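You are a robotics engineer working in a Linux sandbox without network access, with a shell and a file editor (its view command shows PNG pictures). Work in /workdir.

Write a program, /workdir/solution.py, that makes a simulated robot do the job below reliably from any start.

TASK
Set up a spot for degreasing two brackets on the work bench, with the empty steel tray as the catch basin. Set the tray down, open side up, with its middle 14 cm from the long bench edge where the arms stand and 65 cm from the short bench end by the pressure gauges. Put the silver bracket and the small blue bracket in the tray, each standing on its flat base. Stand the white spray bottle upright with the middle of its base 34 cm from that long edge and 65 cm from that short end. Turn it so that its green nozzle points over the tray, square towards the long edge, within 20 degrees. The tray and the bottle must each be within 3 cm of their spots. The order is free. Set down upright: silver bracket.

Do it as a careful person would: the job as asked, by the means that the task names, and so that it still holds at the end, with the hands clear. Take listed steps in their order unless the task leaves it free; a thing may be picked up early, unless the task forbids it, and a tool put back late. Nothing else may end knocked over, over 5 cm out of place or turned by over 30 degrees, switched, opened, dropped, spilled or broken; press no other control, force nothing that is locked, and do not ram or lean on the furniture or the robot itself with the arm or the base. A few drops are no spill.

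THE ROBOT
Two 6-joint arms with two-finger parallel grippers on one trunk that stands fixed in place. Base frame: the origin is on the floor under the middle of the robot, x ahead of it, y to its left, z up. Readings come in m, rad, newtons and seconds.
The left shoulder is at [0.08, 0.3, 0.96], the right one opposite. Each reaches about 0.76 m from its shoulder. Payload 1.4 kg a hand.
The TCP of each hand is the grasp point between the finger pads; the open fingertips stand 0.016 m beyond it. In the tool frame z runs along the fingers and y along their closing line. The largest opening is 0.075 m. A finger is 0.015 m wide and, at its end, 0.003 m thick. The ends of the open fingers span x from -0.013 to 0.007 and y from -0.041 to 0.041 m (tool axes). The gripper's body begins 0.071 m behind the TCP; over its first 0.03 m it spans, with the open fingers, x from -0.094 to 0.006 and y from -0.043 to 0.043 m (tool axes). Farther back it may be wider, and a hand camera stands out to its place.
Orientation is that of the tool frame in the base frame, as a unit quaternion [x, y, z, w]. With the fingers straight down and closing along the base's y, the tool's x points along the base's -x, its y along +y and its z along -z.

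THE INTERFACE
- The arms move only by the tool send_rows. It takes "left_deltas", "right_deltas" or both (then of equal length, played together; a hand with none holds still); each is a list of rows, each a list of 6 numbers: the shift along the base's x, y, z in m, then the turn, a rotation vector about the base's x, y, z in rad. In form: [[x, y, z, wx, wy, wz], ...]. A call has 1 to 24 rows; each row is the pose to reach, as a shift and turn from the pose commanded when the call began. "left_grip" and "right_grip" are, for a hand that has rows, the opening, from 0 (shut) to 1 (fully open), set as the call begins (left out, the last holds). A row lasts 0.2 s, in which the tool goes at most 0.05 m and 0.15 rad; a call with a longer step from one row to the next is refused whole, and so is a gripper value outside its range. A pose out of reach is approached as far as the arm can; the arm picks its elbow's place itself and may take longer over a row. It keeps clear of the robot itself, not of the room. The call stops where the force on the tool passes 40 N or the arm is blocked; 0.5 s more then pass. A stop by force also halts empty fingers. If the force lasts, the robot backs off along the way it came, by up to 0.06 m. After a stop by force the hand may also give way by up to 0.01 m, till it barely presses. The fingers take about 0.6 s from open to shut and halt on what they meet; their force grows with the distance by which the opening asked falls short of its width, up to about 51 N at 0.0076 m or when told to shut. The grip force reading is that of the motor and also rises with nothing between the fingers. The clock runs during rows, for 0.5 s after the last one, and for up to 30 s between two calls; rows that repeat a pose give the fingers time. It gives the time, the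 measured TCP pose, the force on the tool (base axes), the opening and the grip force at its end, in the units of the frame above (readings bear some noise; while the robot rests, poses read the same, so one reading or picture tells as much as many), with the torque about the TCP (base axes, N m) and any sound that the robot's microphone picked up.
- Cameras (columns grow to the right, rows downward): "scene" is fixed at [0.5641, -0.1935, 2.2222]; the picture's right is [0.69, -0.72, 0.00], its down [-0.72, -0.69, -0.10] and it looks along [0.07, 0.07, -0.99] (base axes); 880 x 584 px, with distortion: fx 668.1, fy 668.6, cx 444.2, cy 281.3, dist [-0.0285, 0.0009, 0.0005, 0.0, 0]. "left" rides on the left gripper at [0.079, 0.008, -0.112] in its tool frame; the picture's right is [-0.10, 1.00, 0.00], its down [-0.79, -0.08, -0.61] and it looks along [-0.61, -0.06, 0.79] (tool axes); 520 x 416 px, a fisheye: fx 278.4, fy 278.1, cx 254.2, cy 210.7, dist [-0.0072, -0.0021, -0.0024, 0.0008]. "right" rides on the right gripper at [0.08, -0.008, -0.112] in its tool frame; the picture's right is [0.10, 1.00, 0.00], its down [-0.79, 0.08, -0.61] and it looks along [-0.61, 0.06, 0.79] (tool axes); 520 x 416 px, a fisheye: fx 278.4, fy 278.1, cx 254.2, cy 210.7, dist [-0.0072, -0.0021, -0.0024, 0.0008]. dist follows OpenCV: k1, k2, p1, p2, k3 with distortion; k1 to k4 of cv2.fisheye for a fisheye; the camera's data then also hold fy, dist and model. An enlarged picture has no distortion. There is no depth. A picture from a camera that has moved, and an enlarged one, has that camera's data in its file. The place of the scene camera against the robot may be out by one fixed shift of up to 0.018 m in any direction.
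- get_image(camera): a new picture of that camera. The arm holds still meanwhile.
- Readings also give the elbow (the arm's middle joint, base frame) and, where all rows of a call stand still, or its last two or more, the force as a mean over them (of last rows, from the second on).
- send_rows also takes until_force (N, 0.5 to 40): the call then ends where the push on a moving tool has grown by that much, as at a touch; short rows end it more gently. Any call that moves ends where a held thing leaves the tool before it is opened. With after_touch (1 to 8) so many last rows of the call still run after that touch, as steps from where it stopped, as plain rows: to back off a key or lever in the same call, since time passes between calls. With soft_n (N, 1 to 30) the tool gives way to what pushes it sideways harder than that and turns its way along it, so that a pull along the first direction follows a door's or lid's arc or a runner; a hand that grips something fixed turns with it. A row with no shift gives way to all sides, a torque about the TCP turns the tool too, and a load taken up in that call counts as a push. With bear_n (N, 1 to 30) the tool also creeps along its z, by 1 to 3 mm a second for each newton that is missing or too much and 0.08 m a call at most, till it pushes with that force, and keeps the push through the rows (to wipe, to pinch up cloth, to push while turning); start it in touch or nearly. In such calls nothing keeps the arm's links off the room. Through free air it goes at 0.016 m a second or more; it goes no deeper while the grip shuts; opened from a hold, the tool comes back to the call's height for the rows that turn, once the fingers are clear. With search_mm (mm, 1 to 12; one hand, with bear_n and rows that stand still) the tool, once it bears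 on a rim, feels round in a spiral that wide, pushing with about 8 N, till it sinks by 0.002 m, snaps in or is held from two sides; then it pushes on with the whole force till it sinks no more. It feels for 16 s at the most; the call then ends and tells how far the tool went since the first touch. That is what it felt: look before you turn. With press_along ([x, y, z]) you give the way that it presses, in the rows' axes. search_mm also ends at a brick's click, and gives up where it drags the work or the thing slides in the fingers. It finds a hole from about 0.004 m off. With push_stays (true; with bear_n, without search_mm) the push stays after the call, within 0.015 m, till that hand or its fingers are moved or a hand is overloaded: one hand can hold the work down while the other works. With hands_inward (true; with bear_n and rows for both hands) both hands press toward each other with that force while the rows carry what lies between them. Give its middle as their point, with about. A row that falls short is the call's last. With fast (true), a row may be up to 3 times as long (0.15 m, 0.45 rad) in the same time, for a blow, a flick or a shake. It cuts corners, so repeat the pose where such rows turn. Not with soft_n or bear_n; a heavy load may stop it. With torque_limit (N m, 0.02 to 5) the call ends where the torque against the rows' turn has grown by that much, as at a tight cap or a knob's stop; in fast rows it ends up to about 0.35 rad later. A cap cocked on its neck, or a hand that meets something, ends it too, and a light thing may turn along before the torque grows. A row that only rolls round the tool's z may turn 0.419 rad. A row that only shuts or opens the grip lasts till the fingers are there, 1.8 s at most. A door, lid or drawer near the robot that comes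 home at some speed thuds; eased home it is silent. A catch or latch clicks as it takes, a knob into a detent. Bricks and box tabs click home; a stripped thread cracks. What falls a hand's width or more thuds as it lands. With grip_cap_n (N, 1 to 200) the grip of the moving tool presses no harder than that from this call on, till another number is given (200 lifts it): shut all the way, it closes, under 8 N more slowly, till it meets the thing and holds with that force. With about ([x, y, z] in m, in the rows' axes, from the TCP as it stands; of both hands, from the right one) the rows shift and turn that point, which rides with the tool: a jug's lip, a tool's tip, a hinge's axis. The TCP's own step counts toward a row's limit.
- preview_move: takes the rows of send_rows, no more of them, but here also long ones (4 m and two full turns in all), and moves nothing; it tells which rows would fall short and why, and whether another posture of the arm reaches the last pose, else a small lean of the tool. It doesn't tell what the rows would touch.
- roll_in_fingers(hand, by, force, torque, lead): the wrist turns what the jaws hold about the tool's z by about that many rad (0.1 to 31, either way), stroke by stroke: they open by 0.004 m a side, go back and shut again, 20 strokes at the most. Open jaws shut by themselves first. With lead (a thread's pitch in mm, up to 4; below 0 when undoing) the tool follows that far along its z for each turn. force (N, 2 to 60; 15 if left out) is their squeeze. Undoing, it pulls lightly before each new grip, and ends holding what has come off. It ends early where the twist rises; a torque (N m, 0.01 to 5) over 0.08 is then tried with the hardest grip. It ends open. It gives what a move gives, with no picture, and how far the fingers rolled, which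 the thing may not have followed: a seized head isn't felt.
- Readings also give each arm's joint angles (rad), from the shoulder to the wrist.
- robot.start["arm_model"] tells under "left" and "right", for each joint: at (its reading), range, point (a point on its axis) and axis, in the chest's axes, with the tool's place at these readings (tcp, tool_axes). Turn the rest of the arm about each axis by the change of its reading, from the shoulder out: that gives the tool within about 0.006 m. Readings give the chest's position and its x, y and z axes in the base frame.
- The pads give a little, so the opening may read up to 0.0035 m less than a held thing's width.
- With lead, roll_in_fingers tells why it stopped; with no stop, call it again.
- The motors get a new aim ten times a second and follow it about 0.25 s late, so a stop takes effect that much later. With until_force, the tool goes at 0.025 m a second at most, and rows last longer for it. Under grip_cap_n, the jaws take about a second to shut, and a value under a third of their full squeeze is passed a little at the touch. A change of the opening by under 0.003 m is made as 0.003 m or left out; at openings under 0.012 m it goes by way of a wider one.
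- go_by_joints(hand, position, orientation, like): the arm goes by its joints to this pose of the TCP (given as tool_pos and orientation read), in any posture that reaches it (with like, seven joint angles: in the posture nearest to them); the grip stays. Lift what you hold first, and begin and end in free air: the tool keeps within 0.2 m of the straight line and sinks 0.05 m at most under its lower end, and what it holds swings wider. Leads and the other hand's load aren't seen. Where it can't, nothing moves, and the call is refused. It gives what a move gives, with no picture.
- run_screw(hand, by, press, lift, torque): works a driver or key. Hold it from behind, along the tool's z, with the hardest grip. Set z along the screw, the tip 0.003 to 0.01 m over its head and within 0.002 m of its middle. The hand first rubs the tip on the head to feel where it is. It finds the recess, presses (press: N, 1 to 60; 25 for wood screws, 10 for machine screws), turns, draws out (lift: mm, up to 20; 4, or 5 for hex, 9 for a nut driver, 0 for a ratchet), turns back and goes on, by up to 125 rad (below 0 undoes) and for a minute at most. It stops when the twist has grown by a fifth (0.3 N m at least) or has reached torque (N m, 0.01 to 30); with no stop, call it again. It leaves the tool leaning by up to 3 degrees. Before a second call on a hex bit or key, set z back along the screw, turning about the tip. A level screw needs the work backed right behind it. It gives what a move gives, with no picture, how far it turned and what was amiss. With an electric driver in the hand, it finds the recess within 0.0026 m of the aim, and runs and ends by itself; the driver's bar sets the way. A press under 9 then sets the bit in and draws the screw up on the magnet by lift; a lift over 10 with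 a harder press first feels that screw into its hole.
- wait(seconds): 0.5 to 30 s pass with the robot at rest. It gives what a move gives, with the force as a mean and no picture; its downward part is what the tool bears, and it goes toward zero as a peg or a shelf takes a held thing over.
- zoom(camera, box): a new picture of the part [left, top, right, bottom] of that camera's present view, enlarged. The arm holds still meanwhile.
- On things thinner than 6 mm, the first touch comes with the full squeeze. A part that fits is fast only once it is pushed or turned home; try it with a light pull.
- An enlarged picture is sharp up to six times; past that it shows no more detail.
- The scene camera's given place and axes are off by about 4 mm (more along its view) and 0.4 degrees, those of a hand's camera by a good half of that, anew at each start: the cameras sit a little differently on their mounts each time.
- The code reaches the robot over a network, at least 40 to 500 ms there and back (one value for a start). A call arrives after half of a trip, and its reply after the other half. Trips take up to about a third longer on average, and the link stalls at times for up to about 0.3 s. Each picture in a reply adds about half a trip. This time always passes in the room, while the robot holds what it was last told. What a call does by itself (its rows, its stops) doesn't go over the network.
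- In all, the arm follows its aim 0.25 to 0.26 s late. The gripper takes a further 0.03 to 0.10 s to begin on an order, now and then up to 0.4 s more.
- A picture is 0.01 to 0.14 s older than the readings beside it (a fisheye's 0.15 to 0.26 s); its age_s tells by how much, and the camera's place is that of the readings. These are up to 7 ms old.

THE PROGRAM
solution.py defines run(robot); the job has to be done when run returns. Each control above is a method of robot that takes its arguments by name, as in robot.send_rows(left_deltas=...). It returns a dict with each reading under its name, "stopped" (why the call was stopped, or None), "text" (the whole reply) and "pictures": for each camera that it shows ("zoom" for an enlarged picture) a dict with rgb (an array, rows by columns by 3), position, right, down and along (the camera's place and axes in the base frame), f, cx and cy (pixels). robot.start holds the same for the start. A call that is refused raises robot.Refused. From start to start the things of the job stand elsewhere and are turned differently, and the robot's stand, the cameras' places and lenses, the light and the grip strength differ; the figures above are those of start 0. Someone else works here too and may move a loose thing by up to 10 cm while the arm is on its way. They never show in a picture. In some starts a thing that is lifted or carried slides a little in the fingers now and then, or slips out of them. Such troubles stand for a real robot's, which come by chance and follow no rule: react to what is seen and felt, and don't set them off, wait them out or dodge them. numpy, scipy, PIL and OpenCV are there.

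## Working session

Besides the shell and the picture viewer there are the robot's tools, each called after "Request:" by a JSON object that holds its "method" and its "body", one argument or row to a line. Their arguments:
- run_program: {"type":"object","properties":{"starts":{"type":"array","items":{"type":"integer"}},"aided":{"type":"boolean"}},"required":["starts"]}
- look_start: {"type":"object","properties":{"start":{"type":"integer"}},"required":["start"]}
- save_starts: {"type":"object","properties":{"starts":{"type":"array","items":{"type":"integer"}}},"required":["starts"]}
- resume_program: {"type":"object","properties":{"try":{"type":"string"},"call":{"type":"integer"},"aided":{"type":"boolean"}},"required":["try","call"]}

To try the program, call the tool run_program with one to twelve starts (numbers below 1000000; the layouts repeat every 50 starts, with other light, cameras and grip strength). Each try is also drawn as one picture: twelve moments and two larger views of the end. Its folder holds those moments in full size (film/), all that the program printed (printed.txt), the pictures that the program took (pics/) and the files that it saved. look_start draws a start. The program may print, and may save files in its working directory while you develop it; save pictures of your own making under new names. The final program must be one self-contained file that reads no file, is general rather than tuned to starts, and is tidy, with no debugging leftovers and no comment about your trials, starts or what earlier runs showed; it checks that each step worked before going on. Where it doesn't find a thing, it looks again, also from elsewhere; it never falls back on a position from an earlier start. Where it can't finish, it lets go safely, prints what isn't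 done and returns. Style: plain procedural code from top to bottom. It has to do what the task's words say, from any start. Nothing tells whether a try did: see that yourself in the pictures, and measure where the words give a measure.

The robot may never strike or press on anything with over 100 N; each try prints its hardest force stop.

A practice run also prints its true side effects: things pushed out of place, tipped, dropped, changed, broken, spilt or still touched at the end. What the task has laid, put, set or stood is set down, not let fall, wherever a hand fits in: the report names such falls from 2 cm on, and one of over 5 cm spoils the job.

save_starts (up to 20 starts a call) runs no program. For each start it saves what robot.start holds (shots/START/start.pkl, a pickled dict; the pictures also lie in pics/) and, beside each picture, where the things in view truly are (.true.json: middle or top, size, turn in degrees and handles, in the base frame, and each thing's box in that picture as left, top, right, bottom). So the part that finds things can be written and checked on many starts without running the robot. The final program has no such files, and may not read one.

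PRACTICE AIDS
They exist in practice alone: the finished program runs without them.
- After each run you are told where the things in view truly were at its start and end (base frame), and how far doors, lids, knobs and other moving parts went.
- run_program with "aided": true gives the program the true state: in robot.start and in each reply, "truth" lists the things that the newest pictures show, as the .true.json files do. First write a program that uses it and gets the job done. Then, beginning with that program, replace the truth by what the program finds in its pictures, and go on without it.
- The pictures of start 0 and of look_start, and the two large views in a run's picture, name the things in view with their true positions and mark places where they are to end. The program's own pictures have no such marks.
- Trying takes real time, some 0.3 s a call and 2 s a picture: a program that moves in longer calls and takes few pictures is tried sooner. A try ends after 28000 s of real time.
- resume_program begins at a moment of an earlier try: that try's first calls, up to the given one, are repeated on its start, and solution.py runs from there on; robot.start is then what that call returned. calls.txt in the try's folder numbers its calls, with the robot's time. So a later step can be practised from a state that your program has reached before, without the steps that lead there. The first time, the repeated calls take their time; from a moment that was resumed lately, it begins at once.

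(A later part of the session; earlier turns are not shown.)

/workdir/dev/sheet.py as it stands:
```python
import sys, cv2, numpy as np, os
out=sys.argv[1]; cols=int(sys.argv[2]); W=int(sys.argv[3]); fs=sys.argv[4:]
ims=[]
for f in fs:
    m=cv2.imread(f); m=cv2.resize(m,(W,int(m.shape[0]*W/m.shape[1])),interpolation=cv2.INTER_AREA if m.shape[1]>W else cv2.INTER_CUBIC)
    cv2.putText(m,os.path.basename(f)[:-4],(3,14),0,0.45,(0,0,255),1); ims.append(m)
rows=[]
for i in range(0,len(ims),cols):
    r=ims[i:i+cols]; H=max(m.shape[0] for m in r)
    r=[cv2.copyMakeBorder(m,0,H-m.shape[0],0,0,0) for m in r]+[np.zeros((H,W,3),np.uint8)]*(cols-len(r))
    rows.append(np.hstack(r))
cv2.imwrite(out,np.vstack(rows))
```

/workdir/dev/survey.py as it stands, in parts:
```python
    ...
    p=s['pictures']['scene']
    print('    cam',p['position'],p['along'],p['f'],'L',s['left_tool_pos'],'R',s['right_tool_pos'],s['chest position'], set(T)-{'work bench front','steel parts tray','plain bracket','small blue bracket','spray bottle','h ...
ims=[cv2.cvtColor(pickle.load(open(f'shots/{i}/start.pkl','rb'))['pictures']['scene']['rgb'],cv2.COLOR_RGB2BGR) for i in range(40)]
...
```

View /workdir/dev/a.jpg

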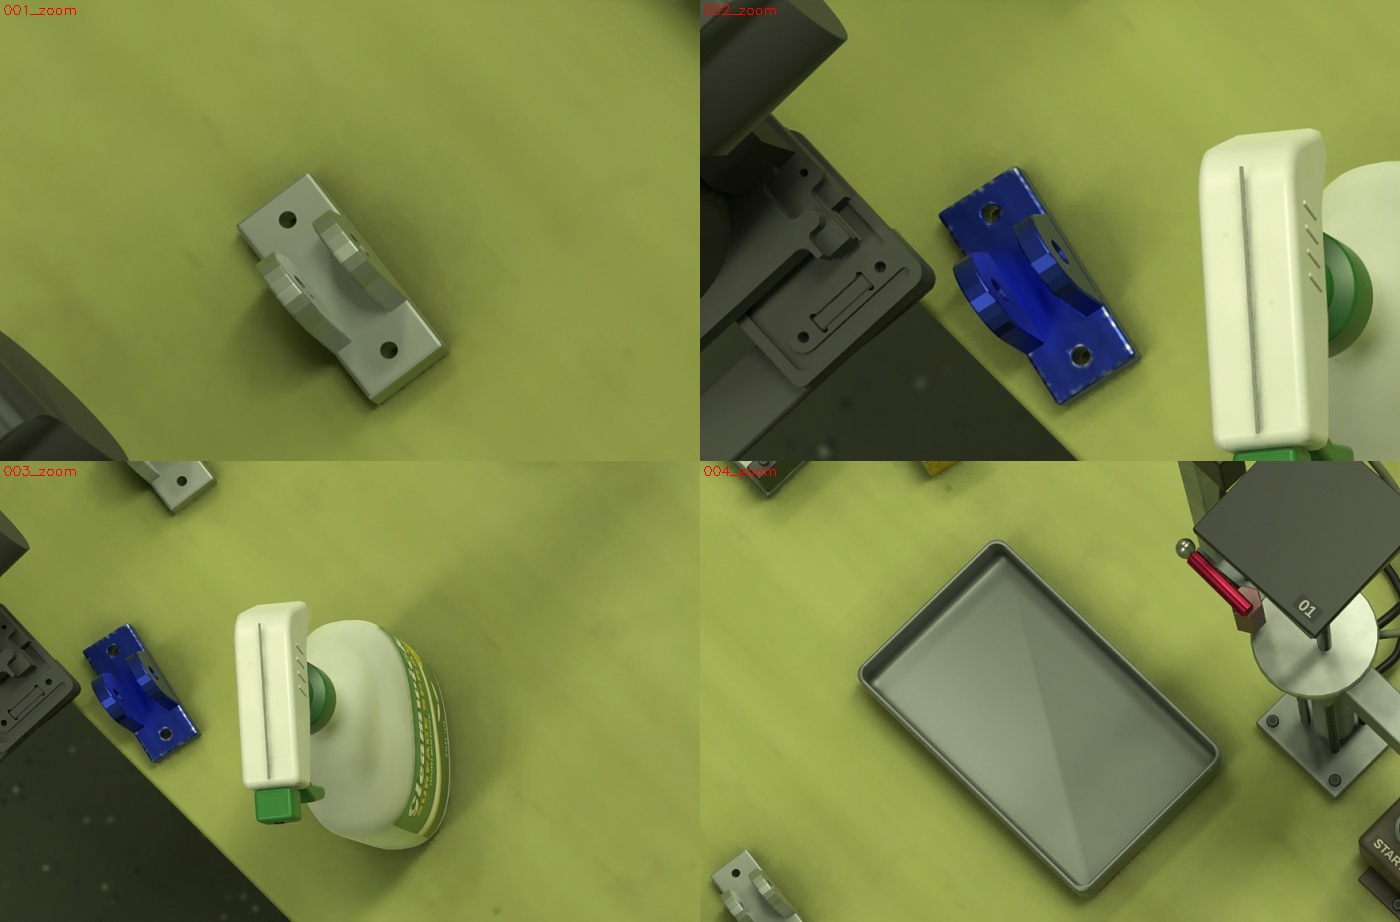

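View /workdir/dev/b.jpg

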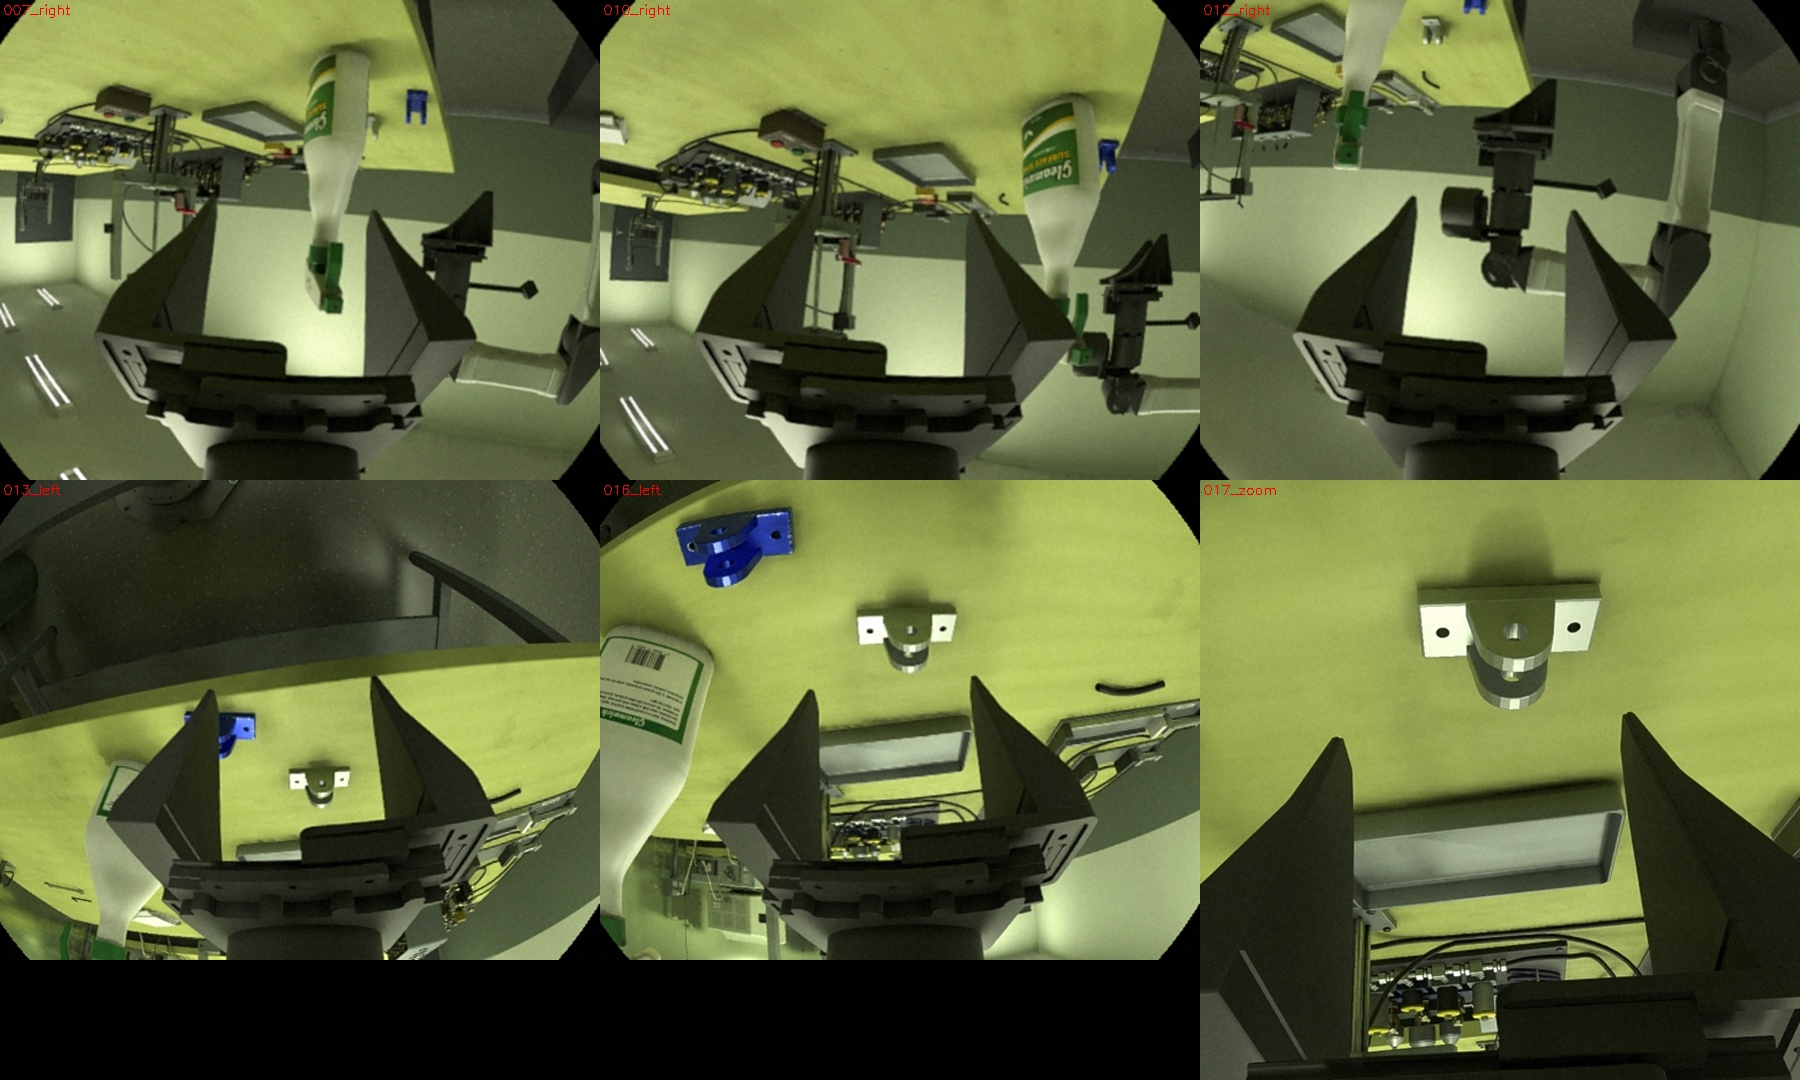

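View /workdir/runs/004_start0/film.png

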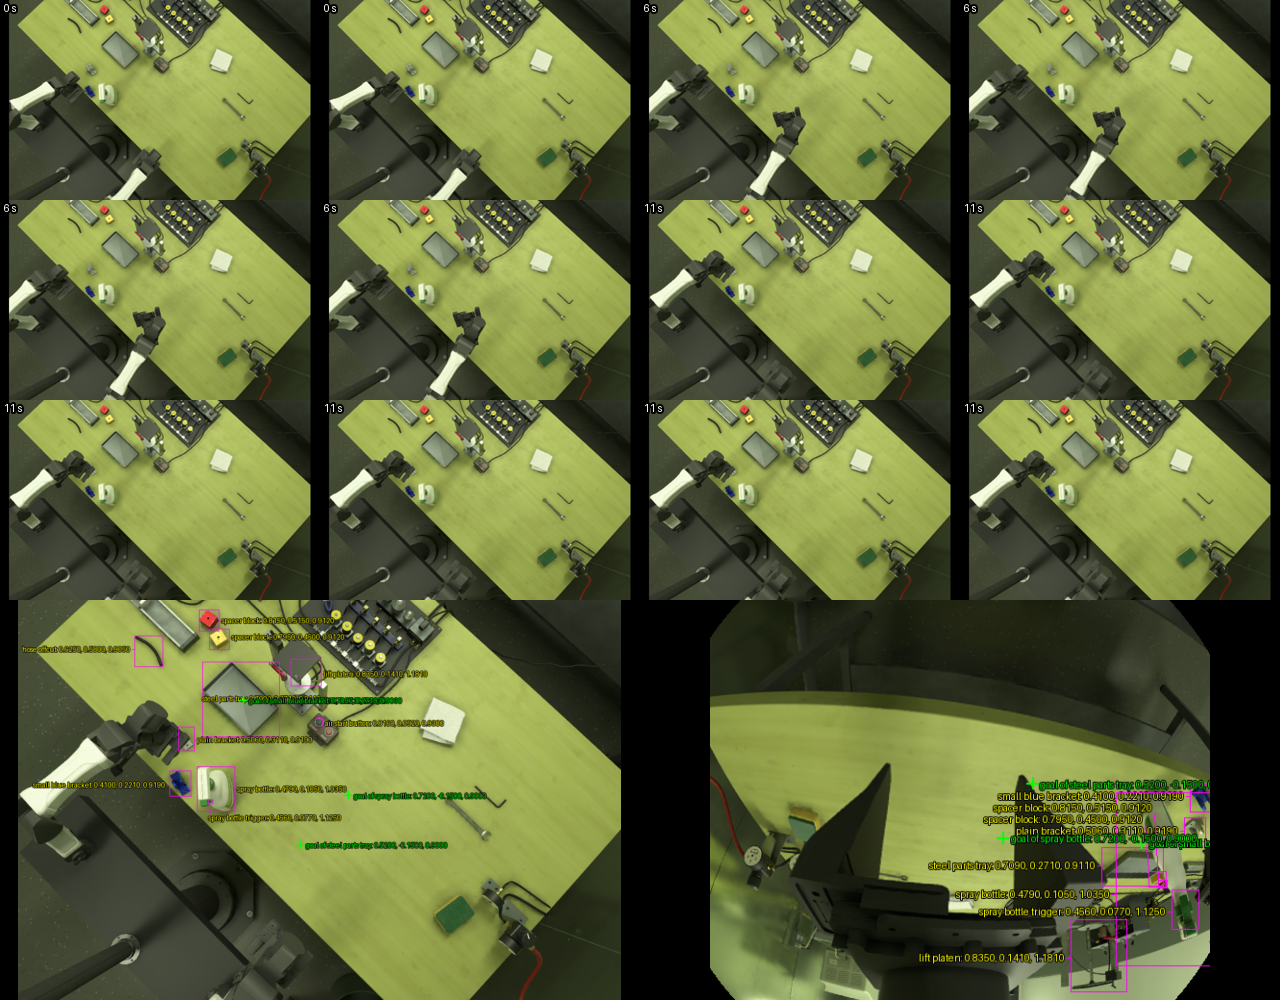

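```bash
cd /workdir; cat > dev/common.py <<'E'
import numpy as np, pickle, json, cv2
def load(i):
    s=pickle.load(open(f'/workdir/shots/{i}/start.pkl','rb')); T={}
    for c in ['left','right','scene']:
        for t in json.load(open(f'/workdir/shots/{i}/pics/000_{c}.true.json'))['things']: T[t['name']]=t
    return s,T
def project(c,P):
    P=np.asarray(P,float); d=P-c['position']; x=d@c['right']; y=d@c['down']; z=d@c['along']
    if c.get('model')=='fisheye':
        r=np.hypot(x,y)+1e-12; t=np.arctan2(r,z); k=c['dist']; s=t*(1+k[0]*t**2+k[1]*t**4+k[2]*t**6+k[3]*t**8)/r
        a,b=x*s,y*s
    else:
        a,b=x/z,y/z
        if 'dist' in c:
            k=c['dist']; r2=a*a+b*b; s=1+k[0]*r2+k[1]*r2*r2+k[4]*r2**3
            a,b=a*s+2*k[2]*a*b+k[3]*(r2+2*a*a), b*s+k[2]*(r2+2*b*b)+2*k[3]*a*b
    return np.stack([c['f']*a+c['cx'],c.get('fy',c['f'])*b+c['cy']],-1)
def ortho(c,x0,x1,y0,y1,res,z=0.9):
    X,Y=np.meshgrid(np.arange(x1,x0,-res),np.arange(y1,y0,-res),indexing='ij')
    uv=project(c,np.stack([X,Y,np.full_like(X,z)],-1)).astype(np.float32)
    return cv2.remap(c['rgb'],uv[...,0],uv[...,1],cv2.INTER_LINEAR)
E
cat > dev/edges.py <<'E'
from common import *
from scipy.ndimage import map_coordinates
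np.set_printoptions(precision=1,suppress=True,linewidth=200)
ors=[]
for i in range(40):
    s,T=load(i); c=s['pictures']['scene']; fx,fy,_=T['work bench front']['top']; ex,ey=fx-.13,fy-.82
    o=ortho(c,ex-.1,ex+1.0,ey-.1,ey+1.75,.002); ors.append(o)
    f=o.astype(float); g=(f[...,1]+f[...,0])/2-f[...,2]
    def prof(a,c0,n):  # position of step
        p=np.median(a,axis=1); d=np.abs(np.diff(cv2.GaussianBlur(p[:,None],(1,5),1)[:,0])); k=np.argmax(d[c0-n:c0+n])+c0-n
        w=d[k-2:k+3]; return (np.arange(k-2,k+3)+.5)@w/w.sum() if d[k]>5 else np.nan
    near=[1000-2*prof(g[:,a:a+60],500,25) for a in (150,450,750)]
    far=[1000-2*prof(g[:,a:a+60],80,50) for a in (150,550,750)]
    rt=[1750-2*prof(g[a:a+50].T,875,25) for a in (420,130)]
    lt=[1750-2*prof(g[a:a+50].T,65,45) for a in (420,130)]
    print(i,np.array(near),np.array(far),np.array(rt),np.array(lt),c['dist'])
cv2.imwrite('a.jpg',cv2.cvtColor(np.vstack([np.hstack([ors[0],ors[1]]),np.hstack([ors[6],ors[31]])]),cv2.COLOR_RGB2BGR))
E
cd dev; python3 edges.py
```

```text
0 [-12.9 -15.4 -18.9] [  nan   nan 940.8] [39.   0.6] [1634.8    nan] [-0.  0.  0.  0.  0.]
1 [  nan -13.6   nan] [  nan 740.2   nan] [nan nan] [1622.8    nan] [-0.  0.  0.  0.  0.]
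2 [-10.6 -15.4 -21. ] [  nan   nan 939.7] [25.  22.7] [nan nan] [-0.  0.  0.  0.  0.]
3 [ nan  3.  30.8] [  nan 754.7   nan] [25.   0.9] [1623.   nan] [-0.  0.  0.  0.  0.]
4 [-5.3 -7.1 -8.8] [  nan 747.2   nan] [17.  17.2] [1648.7 1646.6] [-0.  0.  0.  0.  0.]
5 [-17.1 -20.7 -24.4] [nan nan nan] [-3.3 -4.7] [1637.3    nan] [-0.  0.  0.  0.  0.]
6 [ -8.9  -9.1 -10.8] [  nan 740.1   nan] [5.1 3.2] [1633.2 1616.5] [-0.  0.  0.  0.  0.]
7 [ 6.6 -0.8  nan] [  nan 747.3   nan] [ nan 10.8] [1648.8 1608.8] [-0.  0.  0.  0.  0.]
8 [6.6 5.1 3.4] [ nan 757.  nan] [-6.7 -5.3] [nan nan] [-0.  0.  0.  0.  0.]
9 [15.5 15.  13.4] [  nan 768.8   nan] [3.1 6.6] [   nan 1634.6] [-0.  0.  0.  0.  0.]
10 [-8.7 -0.6  8.9] [  nan 748.9   nan] [ 9.4 19.1] [1631. 1639.] [-0.  0.  0.  0.  0.]
11 [-15.1 -16.6 -17.3] [  nan 739.9   nan] [12.8 14.6] [1653.  1649.3] [-0.  0.  0.  0.  0.]
12 [ 4.6  4.8 35.2] [  nan 761.1   nan] [ nan 17.4] [1649.1    nan] [-0.  0.  0.  0.  0.]
13 [ 0.6 -0.5 -0.5] [  nan 752.8   nan] [21.2 21.3] [1651.1    nan] [-0.  0.  0.  0.  0.]
14 [21.  23.5 26.9] [  nan 771.2   nan] [-6.8 -4.8] [1594.9    nan] [-0.  0.  0.  0.  0.]
15 [10.9  9.   7. ] [  nan 754.9   nan] [19.3 18.7] [1652.9 1602.8] [-0.  0.  0.  0.  0.]
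16 [44.8 16.9 15.4] [ nan 763.  nan] [17.4 15.3] [1644.9 1604.7] [-0.  0.  0.  0.  0.]
17 [-9.1 -9.1 -9. ] [  nan 742.8   nan] [13.4 14.9] [1649.1 1651.1] [-0.  0.  0.  0.  0.]
18 [nan 5.3 1.2] [ nan 757.  nan] [ 2.9 -2.8] [1626.5 1623.2] [-0.  0.  0.  0.  0.]
19 [ -8.9 -10.7 -12.6] [  nan 739.7   nan] [17.1 19. ] [nan nan] [-0.  0.  0.  0.  0.]
20 [ 7.2  5.4 28.8] [  nan 760.7   nan] [3.3 5. ] [  nan 1571.] [-0.  0.  0.  0.  0.]
21 [26.9 22.9 19.1] [  nan 777.2   nan] [20.5 14.5] [1654.9    nan] [-0.  0.  0.  0.  0.]
22 [51.7  8.6 28.9] [  nan 758.9   nan] [3.2 4.8] [   nan 1625.3] [-0.  0.  0.  0.  0.]
23 [-11.  -13.1 -16.4] [nan nan nan] [13.3 11.4] [1650.8 1648.8] [-0.  0.  0.  0.  0.]
24 [3.  4.8 6.7] [ nan 757.  nan] [11.1 13.1] [   nan 1586.8] [-0.  0.  0.  0.  0.]
25 [-4.5 -4.7 -4.9] [  nan 741.4   nan] [nan  7.] [nan nan] [-0.  0.  0.  0.  0.]
26 [ nan -7.1 41.6] [  nan 744.8   nan] [ nan -3.5] [1551.   nan] [-0.  0.  0.  0.  0.]
27 [ nan -6.8 -9.1] [  nan 742.9   nan] [-1.  -2.8] [   nan 1611.3] [-0.  0.  0.  0.  0.]
28 [11.2  8.8  5.1] [  nan 753.1   nan] [-17.2 -19. ] [1548.4 1602.7] [-0.  0.  0.  0.  0.]
29 [ nan -2.8 23.1] [ nan 751.  nan] [4.7 5.1] [   nan 1637.4] [-0.  0.  0.  0.  0.]
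30 [ nan 10.7 10.8] [  nan 756.9   nan] [ nan 50.5] [nan nan] [-0.  0.  0.  0.  0.]
31 [10.9 11.3 12.6] [ nan 761.  nan] [16.6 27.4] [1602.5 1623.9] [-0.  0.  0.  0.  0.]
32 [ 4.6 -0.9 -5.3] [  nan 744.9   nan] [ nan 10.6] [1638.5    nan] [-0.  0.  0.  0.  0.]
33 [-5.  -4.7  nan] [  nan 749.2   nan] [nan nan] [1631.4    nan] [-0.  0.  0.  0.  0.]
34 [ 7.3 -2.6 -5. ] [  nan 749.3   nan] [ nan -15.] [1553.1    nan] [-0.  0.  0.  0.  0.]
35 [22.7 -5.3 -3.5] [  nan 746.9   nan] [20.5 22.8] [1648.6    nan] [-0.  0.  0.  0.  0.]
36 [2.7 3.3 4.9] [  nan 920.5   nan] [22.7 23.1] [1653.   nan] [-0.  0.  0.  0.  0.]
37 [2.8 3.2 3.4] [  nan 755.2   nan] [-5.4  7.2] [1626.8 1612.4] [-0.  0.  0.  0.  0.]
38 [42.9 17.2 17.1] [  nan 766.9   nan] [10.7 12.9] [1632.8 1590.9] [-0.  0.  0.  0.  0.]
39 [nan 1.4 4.6] [  nan 763.1   nan] [18.8 20.7] [1563.2    nan] [-0.  0.  0.  0.  0.]
```

View /workdir/dev/a.jpg

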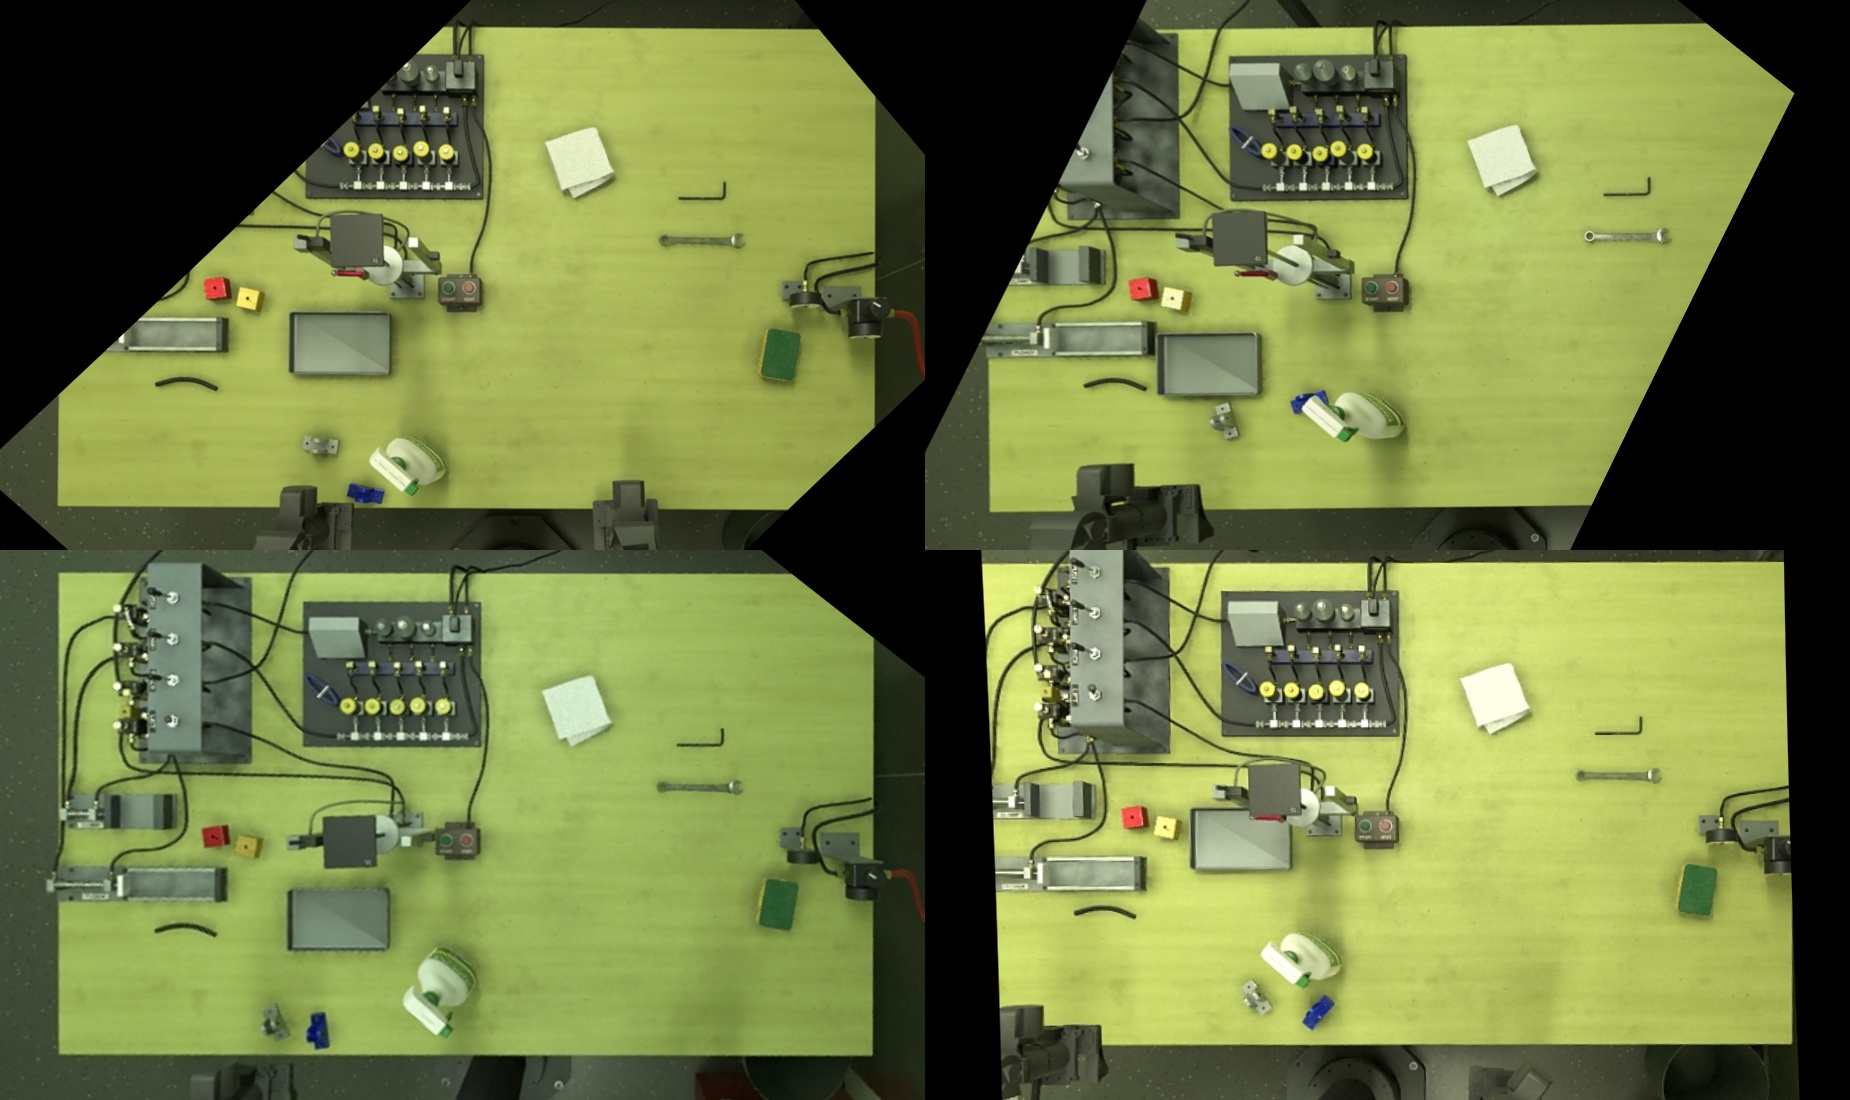

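```bash
cd /workdir; cat > solution.py <<'E'
import numpy as np, pickle
from scipy.spatial.transform import Rotation as Rot
def frame(z,x):
    z=np.array(z,float);z/=np.linalg.norm(z);x=np.array(x,float);x-=z*(x@z);x/=np.linalg.norm(x)
    return np.c_[x,np.cross(z,x),z]
def run(robot):
    log=[]
    def go(h,p,R):
        try:
            r=robot.go_by_joints(hand=h,position=list(map(float,p)),orientation=Rot.from_matrix(R).as_quat().tolist()); log.append(r)
        except robot.Refused as e: print('refused',e)
    def pics(h,box=[130,0,390,260]):
        log.append(robot.get_image(camera=h)); log.append(robot.zoom(camera=h,box=box))
    r=robot.send_rows(left_deltas=[[-0.0,0,0.035*i,0,0,0] for i in range(1,5)],right_deltas=[[0,0,0.035*i,0,0,0] for i in range(1,5)]); log.append(r)
    go('left',[0.33,0.27,1.03],frame([.72,-.64,-1.0],[0,0,-1]))
    pics('left')
    go('left',[0.33,0.27,1.10],frame([.72,-.64,-1.3],[0,0,-1]))
    pics('left')
    go('left',[0.33,0.27,1.15],frame([.72,-.64,-1.0],[0,0,-1]))
    pics('left')
    go('right',[0.36,-0.06,1.05],frame([.64,.77,-0.7],[0,0,-1]))
    pics('right')
    go('right',[0.40,-0.1,1.30],frame([1,0,0],[0,0,-1]))
    go('left',[0.33,0.08,1.30],frame([0.3,-1,-.8],[0,0,-1]))
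    pics('left')
    log.append(robot.zoom(camera='scene',box=[200,260,400,460]))
    go('right',[0.40,-0.1,1.30],frame([1,0,0],[0,1,0]))
    pics('left')
    log.append(robot.zoom(camera='scene',box=[200,260,400,460]))
    pickle.dump(log,open('log.pkl','wb'))
E
```

```text
(no output)
```

Request:
{"method": "run_program", "body": {
  "starts": [0]
}}

```text
start 0: the program ran to its end; ended at 13 s after 22 calls; force stops 0; side effects: none; picture: runs/005_start0/film.png
truly, at the start (base frame, m): steel parts tray middle [0.709, 0.271, 0.911], turned -90.0 degrees; work bench front top [0.51, 0.02, 0.9], turned -90.0 degrees; plain bracket middle [0.506, 0.311, 0.919], turned 83.0 degrees; parts tray top [0.709, 0.271, 0.903], turned -90.0 degrees; small blue bracket middle [0.41, 0.221, 0.919], turned -102.0 degrees; spray bottle middle [0.479, 0.105, 1.035], turned 50.0 degrees; work bench top [0.9, -0.33, 0.9], turned -90.0 degrees; spray bottle trigger middle [0.456, 0.077, 1.125], turned to -0.0 degrees (shut 0.0, open 20.0); hose offcut middle [0.625, 0.58, 0.905], turned -90.0 degrees
truly, at the end (base frame, m): steel parts tray middle [0.709, 0.271, 0.911], turned -90.0 degrees; work bench front top [0.51, 0.02, 0.9], turned -90.0 degrees; plain bracket middle [0.506, 0.311, 0.919], turned 83.0 degrees; parts tray top [0.709, 0.271, 0.903], turned -90.0 degrees; small blue bracket middle [0.41, 0.221, 0.919], turned -102.0 degrees; spray bottle middle [0.479, 0.105, 1.035], turned 50.0 degrees; work bench top [0.9, -0.33, 0.9], turned -90.0 degrees; spray bottle trigger middle [0.456, 0.077, 1.125], turned to -0.0 degrees (shut 0.0, open 20.0)
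truly, parts that move: spray bottle trigger turns from 0 (shut) to 20 (open) degrees: -0 at the start, -0 to -0 on the way, -0 at the end
refused it found no way there; nothing moved
```

```bash
cd /workdir; P=runs/005_start0/pics; ls $P/*.png; python3 dev/sheet.py dev/a.jpg 3 520 $(ls $P/*.png | grep -v 000_ | grep -v -e 003_ -e 006_ -e 012_ -e 009_ )
```

```text
runs/005_start0/pics/000_left.png
runs/005_start0/pics/000_right.png
runs/005_start0/pics/000_scene.png
runs/005_start0/pics/003_left.png
runs/005_start0/pics/004_zoom.png
runs/005_start0/pics/006_left.png
runs/005_start0/pics/007_zoom.png
runs/005_start0/pics/010_left.png
runs/005_start0/pics/011_zoom.png
runs/005_start0/pics/013_right.png
runs/005_start0/pics/014_zoom.png
runs/005_start0/pics/017_left.png
runs/005_start0/pics/018_zoom.png
runs/005_start0/pics/019_zoom.png
runs/005_start0/pics/022_left.png
runs/005_start0/pics/023_zoom.png
runs/005_start0/pics/024_zoom.png
```

View /workdir/dev/a.jpg

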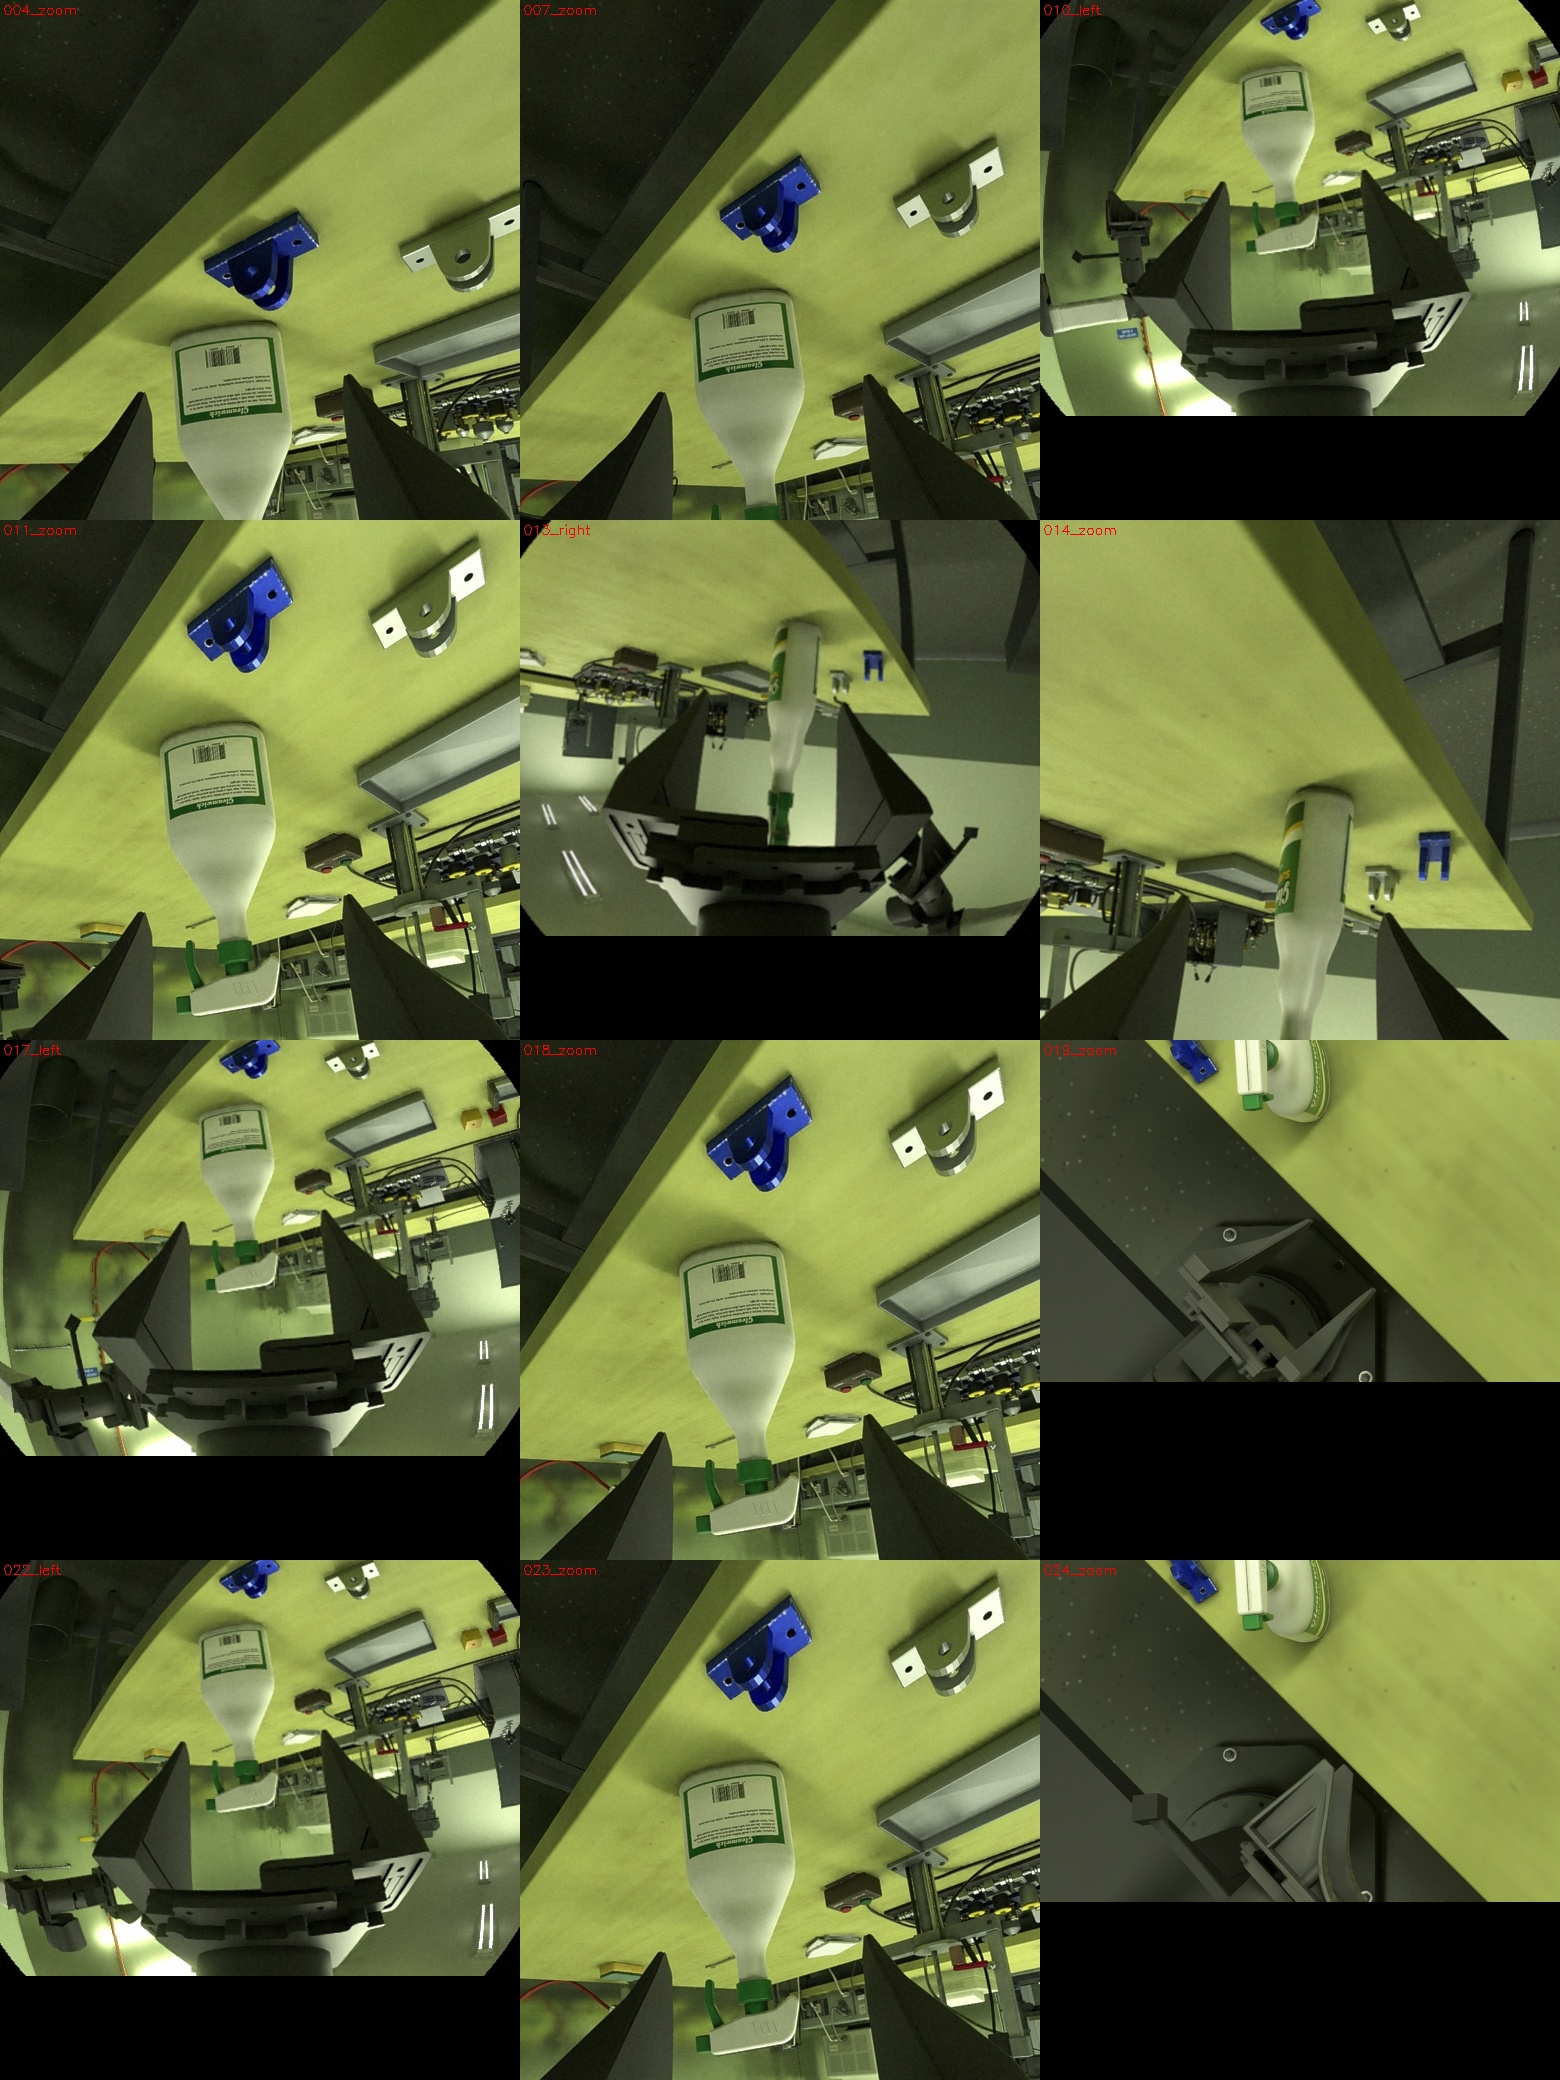

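```bash
cd /workdir; cat > dev/grid.py <<'E'
import cv2,sys,numpy as np
def crop(f,x0,y0,x1,y1,k,step=10):
    m=cv2.imread(f)[y0:y1,x0:x1]; m=cv2.resize(m,None,fx=k,fy=k,interpolation=cv2.INTER_CUBIC)
    for x in range(-(-x0//step)*step,x1,step):
        X=int((x-x0+.5)*k); cv2.line(m,(X,0),(X,6),(0,0,255),1); cv2.putText(m,str(x),(X-12,18),0,.35,(0,0,255),1)
    for y in range(-(-y0//step)*step,y1,step):
        Y=int((y-y0+.5)*k); cv2.line(m,(0,Y),(6,Y),(0,0,255),1); cv2.putText(m,str(y),(8,Y+4),0,.35,(0,0,255),1)
    return m
if __name__=='__main__':
    a=crop('runs/005_start0/pics/011_zoom.png',140,10,520,520,2.5,20)
    cv2.imwrite('dev/a.png',a)
E
python3 dev/grid.py
```

```text
(no output)
```

View /workdir/dev/a.png

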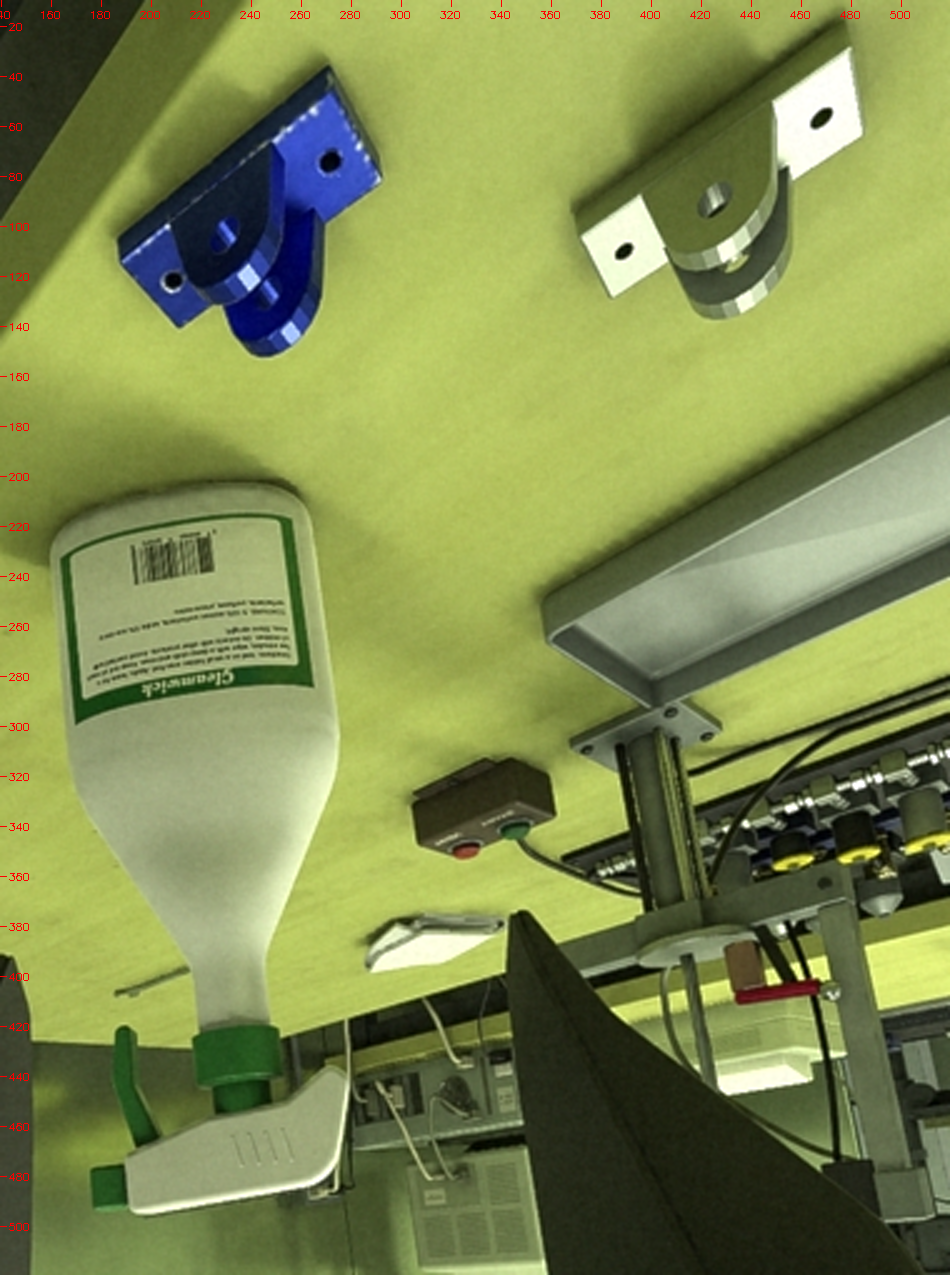

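```bash
cd /workdir/dev; cat > pnp.py <<'E'
from common import *
from scipy.optimize import least_squares
from scipy.spatial.transform import Rotation as Rot
np.set_printoptions(precision=4,suppress=True)
log=pickle.load(open('../runs/005_start0/log.pkl','rb'))
zs=[r['pictures']['zoom'] for r in log if 'zoom' in r['pictures']]
c=zs[2]
k=[i for i,r in enumerate(log) if r['pictures'].get('zoom') is c][0]
tcp=np.array(log[k-2]['left_tool_pos']); print(tcp,c['position'])
def rect(cx,cy,yaw,z):
    a=np.radians(yaw); u=np.array([np.cos(a),np.sin(a),0]); v=np.array([-np.sin(a),np.cos(a),0]); o=np.array([cx,cy,z])
    return [o-.035*u+.014*v,o+.035*u+.014*v,o+.035*u-.014*v,o-.035*u-.014*v]
uv=np.array([(580,231),(849,47),(863,133),(611,297),(122,260),(331,83),(381,182),(181,328),(515,832),(546,640),(655,710),(573,212),(328,66)])/2.5+[139.5,9.5]
def cam(x):
    R=Rot.from_rotvec(x[:3]).as_matrix(); d=dict(c); d['position']=tcp+R@(c['position']-tcp)+x[3:6]
    for k in('right','down','along'): d[k]=R@c[k]
    return d
def pts(t): return np.array(rect(.506,.311,83,.9+t)+rect(.41,.221,78,.9+t)+[[.816,.052,.940],[.648,.173,.922],[.770,.173,.922],rect(.506,.311,83,.9)[0],rect(.41,.221,78,.9)[1]])
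r=least_squares(lambda x:(project(cam(x),pts(x[6]))-uv).ravel(),[0,0,0,0,0,0,.006])
print(np.degrees(r.x[:3]),r.x[3:],r.fun.round(1))
d=cam(r.x)
a=np.radians(50);S,Z=np.meshgrid(np.arange(-.08,.08,.00025),np.arange(.29,-.01,-.00025))
def side(off):
    P=np.stack([.479+S*np.cos(a)-off*np.sin(a),.105+S*np.sin(a)+off*np.cos(a),.9+Z],-1); m=project(d,P).astype(np.float32)
    im=cv2.remap(c['rgb'],m[...,0],m[...,1],cv2.INTER_CUBIC)[...,::-1].copy()
    for s in range(-80,81,10):
        for z in range(0,281,10): cv2.circle(im,((s+80)*4,(290-z)*4),1 if s else 2,(0,0,255),-1)
    for z in range(0,281,20): cv2.putText(im,str(z),(5,(290-z)*4),0,.45,(0,0,255),1)
    return im
a2=np.radians(83);S2,Z2=np.meshgrid(np.arange(-.04,.04,.000125),np.arange(.05,-.01,-.000125))
P=np.stack([.506+S2*np.cos(a2)-.014*np.sin(a2),.311+S2*np.sin(a2)+.014*np.cos(a2),.9+Z2],-1); m=project(d,P).astype(np.float32)
b=cv2.remap(c['rgb'],m[...,0],m[...,1],cv2.INTER_CUBIC)[...,::-1].copy()
for s in range(-40,41,5):
    for z in range(0,46,5): cv2.circle(b,((s+40)*8,(50-z)*8),1 if s else 2,(0,0,255),-1)
g=cv2.imread('../runs/005_start0/pics/024_zoom.png')[220:580,100:740]; g2=cv2.imread('../runs/005_start0/pics/019_zoom.png')[220:580,100:740]
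cv2.imwrite('a.png',np.hstack([side(0),np.vstack([b[:480,:640],cv2.convertScaleAbs(g,alpha=1.7),cv2.convertScaleAbs(g2,alpha=1.7)])]))
print([(z['f'],z['position']) for z in zs[-1:]])
E
python3 pnp.py
```

```text
[0.3299 0.2701 1.1474] [0.233  0.366  1.1734]
[ 1.6468 -1.4982 -0.3022] [-0.004   0.0063  0.0032  0.0068] [-1.8  2.  -0.4 -1.5  0.7 -0.4 -0.7  0.8 -1.  -0.3  0.8  1.3  1.4 -1.3
  0.1 -0.4  0.8 -0.5 -0.5 -0.5  0.4  0.2 -0.4  1.7  0.7 -1.1]
[(1929.6, array([ 0.5641, -0.1935,  2.2222]))]
```

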